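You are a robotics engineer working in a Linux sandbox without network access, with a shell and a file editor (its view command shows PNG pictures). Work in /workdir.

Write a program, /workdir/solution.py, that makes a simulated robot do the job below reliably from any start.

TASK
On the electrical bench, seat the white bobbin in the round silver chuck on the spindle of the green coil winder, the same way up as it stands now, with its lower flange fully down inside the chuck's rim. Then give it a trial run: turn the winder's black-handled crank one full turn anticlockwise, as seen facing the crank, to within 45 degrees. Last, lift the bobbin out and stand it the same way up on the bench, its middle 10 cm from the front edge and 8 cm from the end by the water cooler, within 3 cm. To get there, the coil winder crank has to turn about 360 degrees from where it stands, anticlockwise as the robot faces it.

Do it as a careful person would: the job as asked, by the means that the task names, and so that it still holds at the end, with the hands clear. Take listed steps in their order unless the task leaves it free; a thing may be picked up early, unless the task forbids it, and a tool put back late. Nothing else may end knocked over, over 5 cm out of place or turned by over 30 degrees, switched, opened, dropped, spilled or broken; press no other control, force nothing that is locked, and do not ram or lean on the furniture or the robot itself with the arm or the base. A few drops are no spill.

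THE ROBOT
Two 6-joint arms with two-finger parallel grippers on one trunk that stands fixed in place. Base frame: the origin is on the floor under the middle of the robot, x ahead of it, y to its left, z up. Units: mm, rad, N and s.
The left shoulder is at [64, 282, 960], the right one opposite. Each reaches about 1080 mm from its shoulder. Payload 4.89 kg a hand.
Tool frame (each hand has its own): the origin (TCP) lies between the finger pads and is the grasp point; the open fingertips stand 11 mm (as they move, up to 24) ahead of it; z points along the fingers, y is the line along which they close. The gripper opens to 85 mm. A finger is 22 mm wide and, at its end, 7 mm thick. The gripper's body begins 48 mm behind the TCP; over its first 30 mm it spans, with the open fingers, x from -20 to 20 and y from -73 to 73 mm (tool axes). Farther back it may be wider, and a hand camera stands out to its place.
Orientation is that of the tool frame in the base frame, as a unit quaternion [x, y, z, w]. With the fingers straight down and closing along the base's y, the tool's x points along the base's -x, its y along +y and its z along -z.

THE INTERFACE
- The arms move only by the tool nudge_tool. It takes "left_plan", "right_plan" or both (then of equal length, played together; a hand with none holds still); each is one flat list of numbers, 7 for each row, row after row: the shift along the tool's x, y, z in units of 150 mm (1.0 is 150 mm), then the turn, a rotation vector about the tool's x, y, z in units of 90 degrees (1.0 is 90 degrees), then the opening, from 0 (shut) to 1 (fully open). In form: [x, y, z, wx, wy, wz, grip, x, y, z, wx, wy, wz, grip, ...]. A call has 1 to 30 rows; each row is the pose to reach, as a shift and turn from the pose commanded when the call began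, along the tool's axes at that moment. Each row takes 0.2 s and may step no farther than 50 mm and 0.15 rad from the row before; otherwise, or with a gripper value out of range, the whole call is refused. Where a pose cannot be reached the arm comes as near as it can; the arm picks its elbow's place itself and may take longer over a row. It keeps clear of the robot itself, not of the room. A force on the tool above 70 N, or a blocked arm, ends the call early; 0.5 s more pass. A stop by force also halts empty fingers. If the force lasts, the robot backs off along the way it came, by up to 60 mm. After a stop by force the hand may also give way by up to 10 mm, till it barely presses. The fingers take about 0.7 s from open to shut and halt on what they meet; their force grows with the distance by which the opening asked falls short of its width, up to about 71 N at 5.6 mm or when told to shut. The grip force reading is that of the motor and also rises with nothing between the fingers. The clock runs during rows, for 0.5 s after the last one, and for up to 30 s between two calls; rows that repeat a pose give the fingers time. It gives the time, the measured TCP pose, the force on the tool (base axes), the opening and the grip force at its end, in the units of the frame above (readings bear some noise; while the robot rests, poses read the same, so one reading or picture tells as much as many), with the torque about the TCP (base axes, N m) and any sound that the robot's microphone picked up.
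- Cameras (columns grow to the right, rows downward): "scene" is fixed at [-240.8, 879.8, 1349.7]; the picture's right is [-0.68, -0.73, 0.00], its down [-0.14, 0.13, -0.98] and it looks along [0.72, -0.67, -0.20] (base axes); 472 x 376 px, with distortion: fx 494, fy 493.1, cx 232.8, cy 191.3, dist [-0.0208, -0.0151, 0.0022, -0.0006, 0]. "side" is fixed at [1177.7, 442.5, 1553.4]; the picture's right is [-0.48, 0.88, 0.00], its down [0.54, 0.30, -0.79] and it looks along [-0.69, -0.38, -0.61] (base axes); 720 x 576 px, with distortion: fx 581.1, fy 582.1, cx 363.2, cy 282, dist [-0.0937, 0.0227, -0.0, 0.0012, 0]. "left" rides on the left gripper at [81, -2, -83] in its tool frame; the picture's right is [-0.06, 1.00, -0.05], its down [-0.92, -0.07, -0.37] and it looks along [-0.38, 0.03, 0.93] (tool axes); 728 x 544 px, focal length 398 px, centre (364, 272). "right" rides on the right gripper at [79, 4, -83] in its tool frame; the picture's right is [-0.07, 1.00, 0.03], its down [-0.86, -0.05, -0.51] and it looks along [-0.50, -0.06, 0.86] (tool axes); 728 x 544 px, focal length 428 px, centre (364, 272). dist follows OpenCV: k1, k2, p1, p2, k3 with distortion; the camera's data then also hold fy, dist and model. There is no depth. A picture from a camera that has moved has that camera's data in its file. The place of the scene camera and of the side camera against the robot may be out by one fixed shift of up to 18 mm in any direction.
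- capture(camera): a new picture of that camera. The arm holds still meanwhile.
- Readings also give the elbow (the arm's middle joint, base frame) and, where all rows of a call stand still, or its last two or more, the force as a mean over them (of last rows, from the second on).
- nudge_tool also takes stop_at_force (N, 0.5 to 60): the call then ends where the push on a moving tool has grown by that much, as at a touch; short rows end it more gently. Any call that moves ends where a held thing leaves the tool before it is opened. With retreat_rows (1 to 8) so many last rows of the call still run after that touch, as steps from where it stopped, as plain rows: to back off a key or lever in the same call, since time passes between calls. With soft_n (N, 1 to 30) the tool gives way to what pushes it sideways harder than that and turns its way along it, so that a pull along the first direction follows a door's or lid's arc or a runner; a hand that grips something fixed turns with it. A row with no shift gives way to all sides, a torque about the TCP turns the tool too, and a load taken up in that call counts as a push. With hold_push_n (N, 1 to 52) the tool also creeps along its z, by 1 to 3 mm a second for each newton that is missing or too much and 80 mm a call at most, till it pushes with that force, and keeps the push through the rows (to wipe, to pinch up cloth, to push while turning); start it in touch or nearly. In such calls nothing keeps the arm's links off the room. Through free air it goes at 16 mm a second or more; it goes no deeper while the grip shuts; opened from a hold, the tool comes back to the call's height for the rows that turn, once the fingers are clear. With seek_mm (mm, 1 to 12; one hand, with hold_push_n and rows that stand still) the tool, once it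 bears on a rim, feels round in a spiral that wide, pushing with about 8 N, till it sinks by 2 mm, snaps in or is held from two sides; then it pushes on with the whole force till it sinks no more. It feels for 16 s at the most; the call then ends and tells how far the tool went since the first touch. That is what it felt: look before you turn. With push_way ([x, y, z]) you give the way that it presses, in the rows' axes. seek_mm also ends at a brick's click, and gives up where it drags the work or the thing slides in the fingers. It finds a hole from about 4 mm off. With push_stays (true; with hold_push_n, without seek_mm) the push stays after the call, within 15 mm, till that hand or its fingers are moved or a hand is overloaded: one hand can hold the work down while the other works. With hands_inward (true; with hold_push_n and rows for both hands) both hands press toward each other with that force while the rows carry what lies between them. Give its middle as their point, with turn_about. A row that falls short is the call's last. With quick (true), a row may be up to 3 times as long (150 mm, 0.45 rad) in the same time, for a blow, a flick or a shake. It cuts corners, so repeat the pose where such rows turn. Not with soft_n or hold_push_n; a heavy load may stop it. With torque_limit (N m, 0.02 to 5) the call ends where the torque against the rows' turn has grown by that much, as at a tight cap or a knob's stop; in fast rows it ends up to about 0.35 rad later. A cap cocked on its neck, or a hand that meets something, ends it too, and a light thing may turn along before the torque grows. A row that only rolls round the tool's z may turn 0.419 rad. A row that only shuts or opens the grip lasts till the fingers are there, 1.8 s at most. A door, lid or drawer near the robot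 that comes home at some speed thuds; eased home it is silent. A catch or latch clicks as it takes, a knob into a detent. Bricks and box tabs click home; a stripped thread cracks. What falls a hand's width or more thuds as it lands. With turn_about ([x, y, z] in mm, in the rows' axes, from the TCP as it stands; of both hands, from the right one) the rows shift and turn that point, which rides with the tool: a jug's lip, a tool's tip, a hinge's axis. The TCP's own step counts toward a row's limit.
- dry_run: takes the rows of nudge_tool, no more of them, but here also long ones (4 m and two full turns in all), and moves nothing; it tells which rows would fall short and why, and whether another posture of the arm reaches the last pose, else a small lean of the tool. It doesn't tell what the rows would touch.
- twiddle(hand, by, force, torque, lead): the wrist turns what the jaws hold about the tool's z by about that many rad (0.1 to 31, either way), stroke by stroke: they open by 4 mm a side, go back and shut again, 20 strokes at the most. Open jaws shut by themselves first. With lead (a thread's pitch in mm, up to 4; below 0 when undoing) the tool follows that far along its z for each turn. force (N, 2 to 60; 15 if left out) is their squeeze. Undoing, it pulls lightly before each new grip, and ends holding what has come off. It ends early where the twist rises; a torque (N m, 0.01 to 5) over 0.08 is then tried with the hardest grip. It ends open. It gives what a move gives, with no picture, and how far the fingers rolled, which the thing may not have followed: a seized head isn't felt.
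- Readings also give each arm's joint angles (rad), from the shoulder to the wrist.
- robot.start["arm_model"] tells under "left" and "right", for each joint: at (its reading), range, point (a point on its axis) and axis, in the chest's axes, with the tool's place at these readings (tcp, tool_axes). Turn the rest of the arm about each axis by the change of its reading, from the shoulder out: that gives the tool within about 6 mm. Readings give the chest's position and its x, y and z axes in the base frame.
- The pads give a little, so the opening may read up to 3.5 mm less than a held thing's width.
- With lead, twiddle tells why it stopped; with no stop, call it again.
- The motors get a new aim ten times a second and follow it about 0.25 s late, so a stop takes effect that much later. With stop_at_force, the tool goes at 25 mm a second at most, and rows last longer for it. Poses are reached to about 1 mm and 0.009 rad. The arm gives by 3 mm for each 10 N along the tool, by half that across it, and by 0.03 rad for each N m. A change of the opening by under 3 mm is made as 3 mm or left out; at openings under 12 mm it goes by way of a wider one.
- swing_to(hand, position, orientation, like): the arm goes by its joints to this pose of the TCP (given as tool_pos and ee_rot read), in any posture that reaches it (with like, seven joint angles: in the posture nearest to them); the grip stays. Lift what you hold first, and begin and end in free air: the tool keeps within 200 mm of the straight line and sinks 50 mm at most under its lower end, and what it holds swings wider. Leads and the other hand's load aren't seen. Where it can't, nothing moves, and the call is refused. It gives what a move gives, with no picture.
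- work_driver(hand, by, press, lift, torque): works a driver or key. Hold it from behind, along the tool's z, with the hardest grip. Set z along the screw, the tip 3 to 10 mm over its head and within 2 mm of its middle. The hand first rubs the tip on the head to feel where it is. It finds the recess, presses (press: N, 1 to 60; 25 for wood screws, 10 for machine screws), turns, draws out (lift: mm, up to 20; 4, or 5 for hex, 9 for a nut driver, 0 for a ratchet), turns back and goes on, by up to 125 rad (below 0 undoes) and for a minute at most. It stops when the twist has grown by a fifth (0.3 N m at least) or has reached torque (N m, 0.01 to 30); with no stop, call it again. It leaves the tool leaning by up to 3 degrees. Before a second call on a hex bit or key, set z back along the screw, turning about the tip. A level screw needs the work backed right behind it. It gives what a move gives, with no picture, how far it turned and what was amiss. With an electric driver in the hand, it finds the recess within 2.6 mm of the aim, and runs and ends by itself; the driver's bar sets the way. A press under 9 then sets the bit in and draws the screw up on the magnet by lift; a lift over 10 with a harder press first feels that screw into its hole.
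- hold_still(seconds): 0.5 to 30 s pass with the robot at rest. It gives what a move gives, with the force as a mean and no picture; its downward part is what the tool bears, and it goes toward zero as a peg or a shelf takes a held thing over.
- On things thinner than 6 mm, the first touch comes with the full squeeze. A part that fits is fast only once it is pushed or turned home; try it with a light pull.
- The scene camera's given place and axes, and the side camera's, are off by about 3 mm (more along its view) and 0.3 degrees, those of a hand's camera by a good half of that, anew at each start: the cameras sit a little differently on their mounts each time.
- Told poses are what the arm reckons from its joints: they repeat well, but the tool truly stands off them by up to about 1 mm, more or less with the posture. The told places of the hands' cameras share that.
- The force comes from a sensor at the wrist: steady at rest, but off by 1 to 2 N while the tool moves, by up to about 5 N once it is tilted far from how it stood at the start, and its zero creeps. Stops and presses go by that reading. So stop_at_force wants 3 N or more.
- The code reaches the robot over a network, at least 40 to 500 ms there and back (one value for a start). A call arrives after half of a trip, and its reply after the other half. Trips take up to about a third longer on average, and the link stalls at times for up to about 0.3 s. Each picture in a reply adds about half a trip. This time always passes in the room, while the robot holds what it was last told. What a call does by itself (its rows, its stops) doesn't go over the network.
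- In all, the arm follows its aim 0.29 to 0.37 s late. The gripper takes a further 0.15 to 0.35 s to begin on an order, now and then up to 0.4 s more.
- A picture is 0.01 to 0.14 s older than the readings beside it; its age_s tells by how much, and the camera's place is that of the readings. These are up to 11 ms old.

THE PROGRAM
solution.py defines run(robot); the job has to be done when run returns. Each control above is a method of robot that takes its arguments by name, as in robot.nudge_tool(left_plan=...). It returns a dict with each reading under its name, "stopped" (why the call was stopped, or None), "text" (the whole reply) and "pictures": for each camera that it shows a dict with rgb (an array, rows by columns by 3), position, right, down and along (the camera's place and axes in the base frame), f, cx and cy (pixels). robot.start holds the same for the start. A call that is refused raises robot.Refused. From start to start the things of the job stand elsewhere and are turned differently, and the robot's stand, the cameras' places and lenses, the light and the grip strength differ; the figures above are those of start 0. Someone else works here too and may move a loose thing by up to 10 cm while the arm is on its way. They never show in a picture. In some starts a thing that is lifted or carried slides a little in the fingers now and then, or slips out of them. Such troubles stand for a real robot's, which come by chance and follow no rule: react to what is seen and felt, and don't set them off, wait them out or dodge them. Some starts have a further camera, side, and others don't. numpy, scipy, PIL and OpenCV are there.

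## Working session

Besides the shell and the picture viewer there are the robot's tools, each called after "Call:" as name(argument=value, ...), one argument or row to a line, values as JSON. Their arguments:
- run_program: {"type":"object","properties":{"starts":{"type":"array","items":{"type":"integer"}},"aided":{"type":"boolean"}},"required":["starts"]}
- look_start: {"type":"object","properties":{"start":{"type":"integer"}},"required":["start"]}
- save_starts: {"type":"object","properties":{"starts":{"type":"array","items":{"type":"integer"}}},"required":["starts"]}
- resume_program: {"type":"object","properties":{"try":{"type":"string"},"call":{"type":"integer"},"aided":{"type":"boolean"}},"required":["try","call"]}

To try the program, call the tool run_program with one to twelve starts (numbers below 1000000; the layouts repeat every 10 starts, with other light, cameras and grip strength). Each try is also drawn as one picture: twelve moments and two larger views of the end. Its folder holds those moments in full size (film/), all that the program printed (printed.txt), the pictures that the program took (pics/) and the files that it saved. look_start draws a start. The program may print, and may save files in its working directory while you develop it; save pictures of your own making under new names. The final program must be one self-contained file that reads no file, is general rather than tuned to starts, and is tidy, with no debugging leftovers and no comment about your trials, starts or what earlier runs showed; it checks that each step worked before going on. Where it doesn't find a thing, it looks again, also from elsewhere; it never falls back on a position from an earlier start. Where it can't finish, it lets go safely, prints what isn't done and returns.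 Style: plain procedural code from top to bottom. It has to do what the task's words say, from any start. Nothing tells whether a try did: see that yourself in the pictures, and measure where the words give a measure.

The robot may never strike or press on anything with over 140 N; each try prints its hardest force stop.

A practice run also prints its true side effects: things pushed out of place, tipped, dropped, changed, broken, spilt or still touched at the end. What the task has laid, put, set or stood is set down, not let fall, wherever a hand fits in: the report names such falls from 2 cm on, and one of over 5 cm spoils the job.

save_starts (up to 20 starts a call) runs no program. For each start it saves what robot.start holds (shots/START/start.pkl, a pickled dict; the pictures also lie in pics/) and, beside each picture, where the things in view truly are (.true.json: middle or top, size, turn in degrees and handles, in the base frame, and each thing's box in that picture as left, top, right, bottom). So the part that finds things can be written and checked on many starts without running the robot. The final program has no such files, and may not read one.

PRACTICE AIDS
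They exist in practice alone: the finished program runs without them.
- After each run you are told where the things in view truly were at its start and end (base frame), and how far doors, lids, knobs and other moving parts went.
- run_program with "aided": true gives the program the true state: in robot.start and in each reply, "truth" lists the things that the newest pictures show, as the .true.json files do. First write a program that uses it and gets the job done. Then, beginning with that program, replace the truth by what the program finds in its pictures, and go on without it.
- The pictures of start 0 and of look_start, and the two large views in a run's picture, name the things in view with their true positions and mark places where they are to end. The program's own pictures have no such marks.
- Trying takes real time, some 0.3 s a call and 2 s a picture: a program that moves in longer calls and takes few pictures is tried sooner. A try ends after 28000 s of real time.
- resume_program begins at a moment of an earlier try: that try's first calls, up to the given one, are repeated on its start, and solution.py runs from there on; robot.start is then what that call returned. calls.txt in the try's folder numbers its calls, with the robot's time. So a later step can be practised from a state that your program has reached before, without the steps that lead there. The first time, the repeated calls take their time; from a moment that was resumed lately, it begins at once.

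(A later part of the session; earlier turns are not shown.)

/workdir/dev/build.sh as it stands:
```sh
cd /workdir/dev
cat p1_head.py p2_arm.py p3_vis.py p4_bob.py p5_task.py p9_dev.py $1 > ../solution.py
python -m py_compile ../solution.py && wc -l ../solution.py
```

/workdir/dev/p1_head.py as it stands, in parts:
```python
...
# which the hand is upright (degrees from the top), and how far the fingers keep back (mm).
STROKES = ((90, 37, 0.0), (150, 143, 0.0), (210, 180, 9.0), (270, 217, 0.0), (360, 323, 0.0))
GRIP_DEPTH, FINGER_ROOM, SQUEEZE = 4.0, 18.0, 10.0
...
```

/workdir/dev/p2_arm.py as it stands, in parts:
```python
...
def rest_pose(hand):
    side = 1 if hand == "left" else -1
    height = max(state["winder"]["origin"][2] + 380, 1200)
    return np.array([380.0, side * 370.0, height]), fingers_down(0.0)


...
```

```bash
cd /workdir; cat dev/p3_vis.py dev/p4_bob.py
```

```text
# ---------------------------------------------------------------- pictures

def prepare(camera, fingers=np.zeros((0, 4))):
    return {"rgb": cv2.GaussianBlur(np.asarray(camera["rgb"], np.float32), (0, 0), 0.7),
            "eye": np.asarray(camera["position"], float),
            "axes": np.array([camera["right"], camera["down"], camera["along"]], float),
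            "f": camera["f"], "centre": np.array([camera["cx"], camera["cy"]]) - 0.5, "fingers": fingers}


def look(robot, hand):
    fingers = hand_balls(hand, tool_pose(hand), state[hand + "_gripper_width"])[:-4]
    return prepare(robot.capture(camera=hand)["pictures"][hand], fingers)


def project(picture, points):
    local = (points - picture["eye"]) @ picture["axes"].T
    return picture["centre"] + picture["f"] * local[..., :2] / np.maximum(local[..., 2:], 1.0)


def sight_lines(picture, pixels):
    flat = (np.asarray(pixels, float) - picture["centre"]) / picture["f"]
    return unit(flat @ picture["axes"][:2] + picture["axes"][2])


def on_level(picture, lines, height):
    """Where these lines of sight come down to a height."""
    return picture["eye"] + lines * (height - picture["eye"][2]) / np.minimum(lines[..., 2:], -1e-3)


def colours(picture, pixels):
    where = [pixels[..., 1], pixels[..., 0]]
    return np.stack([ndimage.map_coordinates(picture["rgb"][..., k], where, order=1, mode="nearest")
                     for k in range(3)], axis=-1)


def in_view(picture, points, winder=None, boxes=(HOUSING, STEP, SPOOL)):
    """Which points are in the picture, hidden neither by the fingers nor by these parts of the winder."""
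    pixels = project(picture, points)
    seen = np.all((pixels > 4) & (pixels < np.array(picture["rgb"].shape[1::-1]) - 5), axis=1)
    balls = picture["fingers"][:, :3] - picture["eye"]
    passing = (balls ** 2).sum(axis=1) - (unit(points - picture["eye"]) @ balls.T) ** 2
    seen &= np.all(passing > (picture["fingers"][:, 3] + 1.5) ** 2, axis=1)
    if winder is not None:
        local = to_winder(winder, points)
        way = to_winder(winder, picture["eye"]) - local + 1e-6
        for box in boxes:
            low, high = (box[0] + 1 - local) / way, (box[1] - 1 - local) / way
            seen &= np.maximum(np.minimum(low, high).max(axis=1), 0) > np.maximum(low, high).min(axis=1)
    return seen


def find_edges(picture, outline, reach):
    """Looks across an outline for the strongest fall in colour.

    An outline is (points, tangents, outward directions, colour weights, usable). Returns which points
    were tried, the pixels found, the outward normals in the picture, and whether each edge is distinct.
    """
    points, tangents, outward, weights, usable = outline
    tried = np.flatnonzero(usable)
    points = points[tried]
    pixels = project(picture, points)
    along = unit(project(picture, points + tangents[tried]) - pixels)
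    normals = along[:, ::-1] * [1, -1]
    normals *= np.sign(((project(picture, points + outward[tried]) - pixels) * normals).sum(axis=1))[:, None]
    shifts = np.arange(-reach - 1.5, reach + 1.6, 0.5)
    line = pixels[:, None] + shifts[:, None] * normals[:, None]
    profile = sum(colours(picture, line + k * along[:, None]) for k in (-1.2, 0, 1.2)) / 3
    profile = (profile * np.broadcast_to(weights, (len(usable), 3))[tried, None]).sum(axis=2)
    fall = profile[:, :-4] - profile[:, 4:]
    peaks = (fall[:, 1:-1] >= fall[:, :-2]) & (fall[:, 1:-1] > fall[:, 2:])
    best = np.argmax(peaks * fall[:, 1:-1] * (1 - 0.4 * (shifts[3:-3] / reach) ** 2), axis=1) + 1
    rows = np.arange(len(tried))
    before, top, after = fall[rows, best - 1], fall[rows, best], fall[rows, best + 1]
    shift = shifts[best + 2] + 0.25 * np.clip((after - before) / np.maximum(2 * top - before - after, 1e-3), -1, 1)
    return tried, pixels + shift[:, None] * normals, normals, peaks[rows, best - 1] & (top > 5)


def contrast(pictures, outline_of, values, step):
    """How evenly the colour falls across a shape's outline, from a step inside it to a step outside."""
    falls = [np.zeros(5)]
    for picture in pictures:
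        points, _, outward, weights, usable = outline_of(values, picture)
        inside, outside = (colours(picture, project(picture, points + way * step * outward)) for way in (-1, 1))
        falls.append(np.tanh(((inside - outside) * weights).sum(axis=1) / 20)[usable])
    return np.concatenate(falls).mean()


def fit_outline(pictures, outline_of, guess, spread, reaches, tolerance=1.5):
    """Fits a shape's values to its edges in the pictures; spread says how far each may be from the guess.

    Returns the values and the share of the outline that lies on edges.
    """
    values = guess = np.array(guess, float)
    spread, share = np.array(spread, float), 0.0
    for reach in reaches:
        edges = [find_edges(picture, outline_of(values, picture), reach) for picture in pictures]
        if sum(distinct.sum() for *_, distinct in edges) < 12:
            return values, 0.0

        def misses(trial, edges=edges):
            return np.concatenate([((project(picture, outline_of(trial, picture)[0][tried]) - pixels) * normals)
                                   .sum(axis=1)[distinct]
                                   for picture, (tried, pixels, normals, distinct) in zip(pictures, edges)])

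        miss = misses(values)
        slopes = np.column_stack([(misses(values + 1e-5 * step) - miss) / 1e-5 for step in np.diag(spread)])
        slopes[np.abs(slopes).max(axis=1) > 2000] = 0
        change = np.zeros(len(values))
        for width in np.geomspace(reach, max(reach / 6, 0.5), 8):
            weighted = slopes.T / (1 + ((miss + slopes @ change) / width) ** 2) ** 2
            change = np.linalg.solve(weighted @ slopes + 2 * np.eye(len(values)),
                                     2 * (guess - values) / spread - weighted @ miss)
        values = values + change * spread
        share = (np.abs(miss + slopes @ change) < tolerance).sum() / sum(len(tried) for tried, *_ in edges)
    return values, share


def ring(count, axes=np.eye(3)):
    """Outward directions and tangents round a circle that lies across the third of these axes."""
    angles = np.arange(count) * 2 * np.pi / count
    outward = np.outer(np.cos(angles), axes[:, 0]) + np.outer(np.sin(angles), axes[:, 1])
    return outward, np.cross(axes[:, 2], outward)


def grid(low, high, counts):
    return np.stack(np.meshgrid(*map(np.linspace, low, high, counts), indexing="ij"), axis=-1).reshape(-1, 3)


def join_outlines(parts):
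    parts = [(*np.broadcast_arrays(*part[:4]), part[4]) for part in parts]
    return tuple(np.concatenate(column) for column in zip(*parts))


# ---------------------------------------------------------------- finding the winder

def pale_spots(picture, count=12):
    """The pixels of pale patches on a green ground, as the winder's panel, its chuck and the bobbin are."""
    red, green, blue = np.moveaxis(np.log(picture["rgb"][::2, ::2] + 40), 2, 0)
    ground = cv2.GaussianBlur(np.clip((green - 0.65 * red - 0.35 * blue - 0.03) / 0.1, 0, 1), (0, 0), 22)
    strength, red = np.zeros_like(red), ndimage.grey_closing(red, 5)
    for size in (5, 7, 10, 14, 20, 28):
        smooth = cv2.GaussianBlur(red, (0, 0), size / 2)
        around = [ndimage.shift(smooth, 2 * size * way[:2], order=0, mode="nearest") for way in ring(10)[0]]
        strength = np.maximum(strength, (smooth - np.sort(around, axis=0)[-5:].mean(axis=0)) * ground)
    peaks = np.argwhere((strength == ndimage.maximum_filter(strength, 13)) & (strength > 0.02))
    return 2.0 * peaks[np.argsort(-strength[tuple(peaks.T)])[:count], ::-1]


def winder_likeness(pictures, winder):
    """How well the colours of the winder's main parts, put in this place, agree with the pictures."""
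    surround = grid(PLATE[0] - [18, 18, 0], PLATE[1] + [18, 18, -6], (8, 10, 1))
    parts = [(grid(PANEL[0] + [8, 8, 0], PANEL[1] - [8, 8, 0], (10, 2, 1)), (215, 215, 215)),
             (CHUCK + UP * RIM_HEIGHT + 25 * ring(12)[0], (185, 188, 195)),
             (grid(PLATE[0] + [14, 25, 6], PLATE[1] - [14, 25, 0], (7, 9, 1)), (95, 97, 95)),
             (surround[np.any((surround < PLATE[0]) | (surround > PLATE[1]), axis=1)], (95, 150, 122)),
             (grid(SPOOL[0] + [12, 12, 88], SPOOL[1] - [12, 12, 0], (2, 2, 1)), (70, 70, 75))]
    points = to_base(winder, np.vstack([part for part, _ in parts]))
    wanted = np.log(np.vstack([np.tile(colour, (len(part), 1)) for part, colour in parts]))
    scores = []
    for picture in pictures:
        seen = in_view(picture, points, winder)
        if seen.sum() < 40:
            return 0.0
        pair = [wanted[seen], np.log(colours(picture, project(picture, points[seen])) + 5)]
        pair = [tone - 0.7 * tone.mean(axis=1, keepdims=True) for tone in pair]
        expected, found = (unit((tone - tone.mean(axis=0)).ravel()) for tone in pair)
        scores.append(expected @ found)
    return min(scores)


def as_winder(values):
    return {"origin": values[:3], "heading": values[3], "scale": values[4]}


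def rim_outline(centre, radius, picture, winder):
    outward, tangents = ring(60)
    points = centre + radius * outward
    return points, tangents, outward, PALE, in_view(picture, points, winder, (HOUSING, SPOOL))


def box_side(picture, winder, box, across, side, weights):
    """The outline of one side of a flat box, which is given in the winder's frame."""
    axes, sign = turn(UP * winder["heading"]), 2 * side - 1
    line = np.linspace(box[0], box[1], 22)[2:-2]
    line[:, across] = box[side, across]
    line[:, 2] = box[int(sign * (to_winder(winder, picture["eye"])[across] - box[side, across]) < 0), 2]
    points = to_base(winder, line)
    return points, axes[:, 1 - across], sign * axes[:, across], weights, in_view(picture, points, winder)


def winder_outline(values, picture):
    """The edges of the winder's base plate, its white panel and the chuck's rim."""
    winder = as_winder(values)
    rim = rim_outline(to_base(winder, CHUCK + UP * RIM_HEIGHT), RIM_RADIUS * winder["scale"], picture, winder)
    return join_outlines([rim] + [box_side(picture, winder, box, across, side, weights)
                                  for box, weights in ((PLATE, DARK), (PANEL, PALE))
                                  for across in (0, 1) for side in (0, 1)])


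def spot_winder(pictures):
    """The winder's place, heading and scale from two pictures taken well apart, or None."""
    def unlikeness(values):
        return -winder_likeness(pictures, as_winder(values)) + abs(values[4] - np.clip(values[4], 0.8, 1.1))

    eyes = np.array([picture["eye"] for picture in pictures])
    guesses = []
    for lines in itertools.product(*(sight_lines(picture, pale_spots(picture)) for picture in pictures)):
        depths = np.linalg.lstsq(np.transpose(lines) * [1, -1], eyes[1] - eyes[0], rcond=None)[0]
        ends = eyes + np.array(lines) * depths[:, None]
        if 100 < depths.min() and depths.max() < 1300 and np.linalg.norm(ends[0] - ends[1]) < 35:
            guesses += [np.array([*(ends.mean(axis=0) - 0.95 * turn(UP * heading) @ part), heading, 0.95])
                        for heading in np.radians(np.arange(-100, 101, 10))
                        for part in (PANEL.mean(axis=0), CHUCK + UP * RIM_HEIGHT)]
    spread = np.array([15, 15, 15, 0.1, 0.05])
    guesses = [optimize.minimize(unlikeness, guess, method="Nelder-Mead", options={
        "initial_simplex": np.vstack([guess, guess + np.diag(spread)]), "maxfev": 150}).x
        for guess in sorted(guesses, key=unlikeness)[:6]]
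    for guess in sorted(guesses, key=unlikeness):
        values, share = fit_outline(pictures, winder_outline, guess, spread, (10, 7, 5, 3, 3))
        note('winder', values, share, -unlikeness(values))
        if share > 0.5 and unlikeness(values) < -0.6:
            return as_winder(values)
    return None


def handle_outline(winder, angle, picture):
    """The two long sides of the crank's black handle."""
    axis = turn(UP * winder["heading"])[:, 0]
    line = to_base(winder, [on_handle(along, angle) for along in np.linspace(HANDLE_TIP + 9, HANDLE_ROOT - 9, 20)])
    side = HANDLE_RADIUS * winder["scale"] * unit(np.cross(axis, line[0] - picture["eye"]))
    return join_outlines([(line + outward, axis, unit(outward), DARK, in_view(picture, line + outward, winder))
                          for outward in (side, -side)])


def spot_crank(pictures, winder):
    """The crank's angle from the top, anticlockwise, or None."""
    def outline(values, picture):
        return handle_outline(winder, values[0], picture)

    guess = max(np.radians(np.arange(-180, 180, 3))[:, None], key=lambda values: contrast(pictures, outline, values, 5))
    values, share = fit_outline(pictures, outline, guess, [0.1], (14, 8, 5), tolerance=3.5)
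    note('crank', np.degrees(guess[0]), np.degrees(values), share)
    return values[0] if share > 0.5 else None


def spot_chuck(pictures):
    """The middle of the chuck's floor, measured on its rim, or None."""
    winder = state["winder"]
    guess = [*to_base(winder, CHUCK + UP * RIM_HEIGHT), RIM_RADIUS * winder["scale"]]
    values, share = fit_outline(pictures, lambda v, picture: rim_outline(v[:3], v[3], picture, winder),
                                guess, [5, 5, 4, 0.3], (14, 8, 5, 3, 2))
    note('chuck', values, values - guess, share)
    return values[:3] - UP * RIM_HEIGHT * winder["scale"] if share > 0.65 else None


# ---------------------------------------------------------------- finding the bench's corner and the clutter

def spot_corner(pictures, winder):
    """The corner of the bench's front edge and its right end, by the cooler, in the winder's frame, or None."""
    def outline(corner, picture):
        top = np.array([[*corner, -BENCH_THICKNESS], [*(corner + 300), 0.0]])
        return join_outlines([box_side(picture, winder, top, across, 0, GREEN) for across in (0, 1)])

    corner = PLATE[0, :2] - 50
    for way in np.tile(np.eye(2), (2, 1)):
        corner = max((corner + way * (PLATE[0, :2] - margin - corner) for margin in range(20, 400, 5)),
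                     key=lambda trial: contrast(pictures, outline, trial, 7))
    corner, share = fit_outline(pictures, outline, corner, [20, 20], (6, 4), tolerance=3.5)
    note('corner', corner, share)
    return corner if share > 0.5 else None


def spot_clutter(pictures, winder, corner):
    """The places beside the winder where no picture shows the bench's bare green top."""
    local = grid([*(corner + 25), 0], [*(corner + [520, 900]), 0], (62, 110, 1))
    points = to_base(winder, local)
    on_plate = np.all((local[:, :2] > PLATE[0, :2] - 20) & (local[:, :2] < PLATE[1, :2] + 20), axis=1)
    seen, bare = np.zeros((2, len(points)), bool)
    for picture in pictures:
        shown = in_view(picture, points, winder, np.array([HOUSING, STEP, SPOOL, CRANK_SWEEP]) + [[-12], [12]])
        green = np.log(colours(picture, project(picture, points)) + 20) @ GREEN
        seen |= shown
        bare |= shown & (green > np.median(green[shown & ~on_plate]) * 0.55 + np.percentile(green[on_plate], 15) * 0.45)
    covered = ndimage.binary_opening((seen & ~bare & ~on_plate).reshape(62, 110), np.ones((3, 3)))
    return points[covered.ravel(), :2]


# ---------------------------------------------------------------- finding the bobbin

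def as_bobbin(values):
    return {"foot": values[:3], "axis": turn([*values[3:5], 0.0]) @ UP, "radius": values[5], "height": values[6]}


def bobbin_outline(bobbin, picture, in_chuck):
    """The hole in the bobbin's top, and its flanges' edges where they stand out against their ground."""
    foot, axis, radius, height = (bobbin[key] for key in ("foot", "axis", "radius", "height"))
    outward, tangents = ring(48, turn_between(UP, axis))
    eye, thickness = picture["eye"] - foot, FLANGE_SHARE * height
    near = outward @ eye > radius
    beside_core = np.abs(outward @ unit(np.cross(axis, eye))) > CORE_SHARE + 0.08
    hole = foot + (height - thickness / 4) * axis + HOLE_SHARE * radius * outward[::4]
    parts = [(hole, tangents[::4], -outward[::4], PALE, np.ones(len(hole), bool))]
    for level, other, free in ((height, thickness, beside_core | ~near),
                               (thickness, height, np.where(near, not in_chuck, beside_core))):
        points = radius * outward + np.outer(level - thickness * near, axis)
        lines = points - eye
        for face in (other, other - thickness):
            passing = points + lines * ((face - points @ axis) / (lines @ axis))[:, None]
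            free = free & (np.linalg.norm(passing - face * axis, axis=1) > radius + 2)
        parts.append((foot + points, tangents, outward, PALE, free))
    *outline, free = join_outlines(parts)
    return *outline, free & in_view(picture, outline[0], state["winder"])


def fit_bobbin(pictures, guess, spread, reaches=(22, 13, 8, 5, 3, 2.5)):
    """Measures the bobbin near a guess; spread is for its place, level, tilt, radius and height.

    Returns it with the share of its outline that was seen.
    """
    tilt = Rotation.from_matrix(turn_between(UP, guess["axis"])).as_rotvec()[:2]
    in_chuck = np.all(np.abs(to_winder(state["winder"], guess["foot"]) - CHUCK) < [16, 16, 9])
    values, share = fit_outline(pictures, lambda trial, picture: bobbin_outline(as_bobbin(trial), picture, in_chuck),
                                [*guess["foot"], *tilt, state["radius"], state["height"]],
                                np.repeat(spread, [2, 1, 2, 1, 1]), reaches, tolerance=1.8)
    return as_bobbin(values), share


def ground_under(points):
    """The points of the bench, the winder's plate or step, or the chuck's floor under these points."""
    local = to_winder(state["winder"], points) * [1, 1, 0]
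    for box in (PLATE, STEP):
        local[..., 2] = np.where(np.all((local > box[0]) & (local < box[1]) | (UP > 0), axis=-1), box[1, 2], local[..., 2])
    local[..., 2] = np.where(np.linalg.norm((local - CHUCK)[..., :2], axis=-1) < RIM_RADIUS, CHUCK[2], local[..., 2])
    return to_base(state["winder"], local)


def spot_bobbin(picture):
    """Searches a picture for the bobbin, standing anywhere on or round the winder. Returns it, or None."""
    winder, radius, height = state["winder"], state["radius"], state["height"]
    feet = ground_under(to_base(winder, grid([*state["corner"], 0], [*(state["corner"] + [520, 900]), 0], (105, 180, 1))))
    feet = feet[in_view(picture, feet + UP * height, winder)]
    toward = unit((picture["eye"] - feet) * [1, 1, 0])[:, None]
    angles = np.radians([75, 105, 135, 165, 195, 225, 255, 285, -80, -50, -17, 17, 50, 80])[:, None]
    outward = np.cos(angles) * toward + np.sin(angles) * np.cross(UP, toward)
    centres = feet[:, None] + np.outer([height] * 8 + [0.0] * 6, UP)
    inside, outside = (np.log(colours(picture, project(picture, centres + (radius + step) * outward)) @ PALE + 80)
                       for step in (-7, 7))
    even = np.minimum(inside, np.sort(inside, axis=1)[:, 2:3] + 0.1)
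    feet = feet[np.argsort(np.tanh((outside - even) / 0.2).mean(axis=1))]
    guesses = [to_base(winder, CHUCK)]
    while len(feet) and len(guesses) < 5:
        guesses.append(feet[0])
        feet = feet[np.linalg.norm(feet - feet[0], axis=1) > 20]
    fits = [fit_bobbin([picture], {"foot": foot, "axis": UP}, (10, 3, 0.08, 0.7, 1), (12, 8, 5, 4, 3)) for foot in guesses]
    bobbin, share = max(fits, key=lambda fit: fit[1])
    note('bobbin', bobbin, [round(f[1], 2) for f in fits])
    return bobbin if share > 0.7 else None
```

```bash
cd /workdir; cat dev/summ.py dev/show.py dev/gaps2.py dev/vb.py dev/base.py; ls runs | tail -30
```

```text
from base import *
import sys
for n,L in logs(sys.argv[1]):
    N=lambda k:[p['what'] for p in L if p['tag']=='note' and p['what'][0]==k]
    mn=lambda k,j:min([x[j] for x in N(k)],default=-1)
    se=N('seated');st=N('stood')
    print(n,'wind %.2f/%.2f cr %.2f cor %.2f ch %.2f conf %.2f still %.2f held %.2f'%(mn('winder',2),mn('winder',3),mn('crank',3),mn('corner',2),mn('chuck',3),mn('confirm',2),mn('still',2),mn('held',2)),
      'moved %.0f slid %.0f tilt %.0f'%(max([np.linalg.norm(x[3][:2]) for x in N('confirm')],default=-1),max([np.linalg.norm(x[3]) for x in N('held')],default=-1),max([np.degrees(tilt_of(x[1])) for x in N('held')],default=-1)),
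      'lost',sum(x[1] is not None for x in N('carry')),'down',[round(float(x[2][2]),1) for x in N('down')],'seat',[(round(float(np.hypot(*x[1][:2])),1),round(float(x[1][2]),1),round(float(x[2]),1)) for x in se],
      'F %.0f'%max([np.linalg.norm(x[3]) for x in N('push')],default=-1),'cpu %.0f'%N('cpu')[0][1])
from data import *
import sys
def fmt(x):
    if isinstance(x,dict): return 'foot %s tilt %s D %.1f H %.1f'%(x['foot'].round(1),np.degrees(x['axis'][:2]).round(1),2*x['radius'],x['height'])
    if isinstance(x,(float,np.floating)): return '%.2f'%x
    if isinstance(x,(list,tuple,np.ndarray)): return str(np.round(np.array(x,float),2 if np.abs(x).max()<=1 else 1))
    return str(x)[:70]
only=sys.argv[2].split(',') if len(sys.argv)>2 else None
for n,L in logs(sys.argv[1]):
    print('==',n)
    for i,p in enumerate(L):
        if p['tag']=='note' and (not only or p['what'][0] in only): print(i,round(p['clock']),*map(fmt,p['what']))
        if only and 'move' in only and p['tag']=='move': print(i,round(p['clock']),'move',p['hand'],p['end'][0],(p['end'][0]-p['path'][-1][0]).round(1),p['force'],p['width'],p['stopped'])
        if only and 'pic' in only and 'rgb' in p: print(i,round(p['clock']),'pic',p['tag'],p['hand'],p['truth'].get('coil bobbin',{}).get('centre'),p['truth'].get('coil bobbin',{}).get('tilt'))
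from base import *
import sys
names='plate housing step spool eyelet button hub bench drawers wall cooler'.split()
def worst(h,s,wd):
    w=state['winder'];balls=np.vstack([arm_balls(h,s)[0],hand_balls(h,s,wd)])
    boxes=np.array([PLATE,HOUSING,STEP,SPOOL,EYELET,BUTTON,HUB,*FURNITURE]);local=to_winder(w,balls[:,:3])[:,None]
    d=np.linalg.norm(np.maximum(np.maximum(boxes[:,0]-local,local-boxes[:,1]),0),axis=2)*w['scale']-balls[:,3:]
    i,j=np.unravel_index(d.argmin(),d.shape);return d[i,j],int(i),names[j],local[i,0].round()
for n,L in logs(sys.argv[1]):
    last=[p for p in L if 'rgb' in p][-1];state.update(last['st']);T=true_winder(n);print(n,state['winder']['origin']-T['origin']);state['winder']=T
    cur={}
    for i,p in enumerate(L):
        if p['tag']!='move': continue
        h=p['hand']
        if h in cur and not p['stopped']:
            g=min((worst(h,s,p['width']) for s in steps_along(cur[h],p['path'],10.)),key=lambda x:x[0])
            if g[0]<float(sys.argv[2]): print('  ',i,h,cur[h][0].round(),p['end'][0].round(),p['width'],round(g[0],1),*g[1:])
        cur[h]=p['end']
from base import *
import sys
ims=[]
for spec in sys.argv[1:]:
  run,idx=spec.split(':')
  for n,L in logs(run):
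    for i in map(int,idx.split(',')):
        while 'rgb' not in L[i]: i-=1
        p=L[i];q=P(p);state.update(p['st'])
        b=next((x['what'][1] for x in L[i:] if x['tag']=='note' and x['what'][0] in('confirm','held')),state['bobbin'])
        X=b['foot']+20*b['axis'];c=project(q,X);k=340/(105*q['f']/np.linalg.norm(X-q['eye']))
        M=np.array([[-k,0,170+k*c[0]],[0,-k,170+k*c[1]]])
        im=cv2.warpAffine(np.ascontiguousarray(p['rgb']),M,(340,340),flags=cv2.INTER_CUBIC)
        o=bobbin_outline(b,q)
        tried,px,nr,ok=find_edges(q,o,2)
        for x,y,g in zip(project(q,o[0][tried]),px,ok): cv2.circle(im,tuple(np.round(M@[*x,1]).astype(int)),1,(0,0,255) if g and np.linalg.norm(x-y)<1.5 else (255,0,0),-1)
        ims.append(im)
sheet(ims,min(4,len(ims)))
from data import *
import time, os
for f in ('p1_head.py','p2_arm.py','p3_vis.py','p4_bob.py','p5_task.py'):
    if os.path.exists('/workdir/dev/'+f): exec(open('/workdir/dev/'+f).read())
NOTES=[]
def note(*a): NOTES.append(a)
def P(p): return prepare(p,p['balls'][:52])
008_start28
008_start29
009_start29
010_start29
011_start20
011_start36
012_start20
012_start21
012_start22
012_start23
012_start24
012_start25
012_start26
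012_start27
012_start28
012_start29
013_start110
013_start111
013_start112
013_start113
013_start114
013_start115
013_start116
013_start117
013_start118
013_start119
013_start121
013_start123
014_start24
014_start28
```

```bash
cd /workdir/dev; sed -i 's/(150, 143, 0.0)/(150, 143, 3.0)/' p1_head.py; sed -i 's/np.array(\[380.0, side \* 370.0, height\])/np.array([370.0, side * 400.0, height])/' p2_arm.py; cat gaps.py; cat data.py; python gaps.py '013*' | tail -30
```

```text
from base import *
import sys
for n,L in logs(sys.argv[1]):
    last=[p for p in L if 'rgb' in p][-1];state.update(last['st']);state['winder']=true_winder(n)
    cur={};out=[];mutual=1e9;hands=''
    for i,p in enumerate(L):
        if p['tag']!='move': continue
        h=p['hand']
        if h in cur:
            steps=steps_along(cur[h],p['path'],10.) if not p['stopped'] else [p['end']]
            crank=p['width']<45
            g=np.array([margins(h,s,p['width'],not crank) for s in steps]).min(0)
            out.append((i,*g,crank))
            o=HANDS[1-HANDS.index(h)]
            B=np.vstack([arm_balls(o,cur[o])[0],hand_balls(o,cur[o],85)])
            for s in steps[::2]:
                A=np.vstack([arm_balls(h,s)[0],hand_balls(h,s,85)])
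                mutual=min(mutual,(np.linalg.norm(A[:,None,:3]-B[:,:3],axis=2)-A[:,3:]-B[:,3]).min())
        cur[h]=p['end']
    out=np.array(out);c=out[:,4]>0
    hs=[p['hand'][0]+'%.0f'%np.degrees(np.arccos(-p['pose'][1][2,2])) for p in L if p['tag'] in('put_bobbin','check_crank')][::2]
    print(n,'spare %.0f@%d room %.0f@%d crankroom %.0f clutter %.0f@%d mutual %.0f'%(out[:,1].min(),out[out[:,1].argmin(),0],out[~c,2].min(),out[~c][out[~c,2].argmin(),0],out[c,2].min() if c.any() else -1,out[:,3].min(),out[out[:,3].argmin(),0],mutual),hs)
import pickle, glob, json, numpy as np, cv2
np.set_printoptions(precision=2, suppress=True, linewidth=220)
def logs(pat='007_*'):
    for d in sorted(glob.glob('/workdir/runs/'+pat), key=lambda d:(int(d.split('start')[1])%10,d)):
        try: yield int(d.split('start')[1]), pickle.load(open(d+'/log.pkl','rb'))
        except FileNotFoundError: pass
def layout(n):
    return {x['name']:x for x in json.load(open(f'/workdir/shots/{n%10}/pics/000_left.true.json'))['things']}
def true_winder(n):
    t=layout(n);b=t['coil bobbin'];c=t['coil winder chuck'];k=t['coil winder crank']
    d=(np.array(c['top'])-k['pivot'])[:2]
    hd=(np.arctan2(d[1],d[0])-np.arctan2(128,74.5)+np.radians(c['yaw']+90))/2
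    return dict(origin=np.array([*k['pivot'][:2],b['foot_top_z'][0]]),heading=hd,scale=np.linalg.norm(d)/np.hypot(74.5,128),crank=0.)
def sheet(ims,cols,out='/workdir/pics/a.png'):
    ims=list(ims)
    while len(ims)%cols: ims.append(np.zeros_like(ims[0]))
    cv2.imwrite(out,np.vstack([np.hstack(ims[i:i+cols]) for i in range(0,len(ims),cols)])[...,::-1])
110 spare 37@58 room 15@111 crankroom 8 clutter 27@25 mutual 136 ['l40']
111 spare 36@39 room -23@89 crankroom 3 clutter 68@16 mutual 203 ['l29']
121 spare 32@39 room -25@89 crankroom 5 clutter 69@16 mutual 206 ['l29']
112 spare 34@76 room 16@13 crankroom 7 clutter 77@16 mutual 120 ['l40']
113 spare 10@78 room 12@110 crankroom -2 clutter 85@57 mutual 217 ['l45']
123 spare 7@76 room 12@111 crankroom 0 clutter 84@73 mutual 208 ['l45']
114 spare 35@58 room 13@101 crankroom 2 clutter 52@16 mutual 140 ['l40']
115 spare 27@76 room 17@108 crankroom 7 clutter 14@25 mutual 17 ['l45']
116 spare 20@111 room 13@108 crankroom 3 clutter 65@55 mutual 96 ['l39']
117 spare 29@60 room 17@38 crankroom -0 clutter 24@25 mutual 147 ['l39']
118 spare 29@14 room 16@109 crankroom 4 clutter 36@17 mutual 83 ['l40']
119 spare 17@76 room 14@29 crankroom 6 clutter 73@55 mutual 31 ['l45']
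```

View /workdir/start0/pics/000_scene.png

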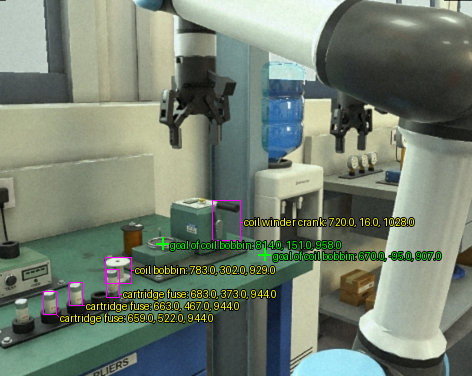

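```bash
cd /workdir/dev; grep -n "STROKES =" p1_head.py; grep -n "side \* " p2_arm.py; sh build.sh
```

```text
43:STROKES = ((90, 37, 0.0), (150, 143, 3.0), (210, 180, 9.0), (270, 217, 0.0), (360, 323, 0.0))
160:    return np.array([370.0, side * 400.0, height]), fingers_down(0.0)
180:    return position + distance * unit(UP - axes[:, 2]) + aside * axes[:, 1], axes
1115 ../solution.py
```

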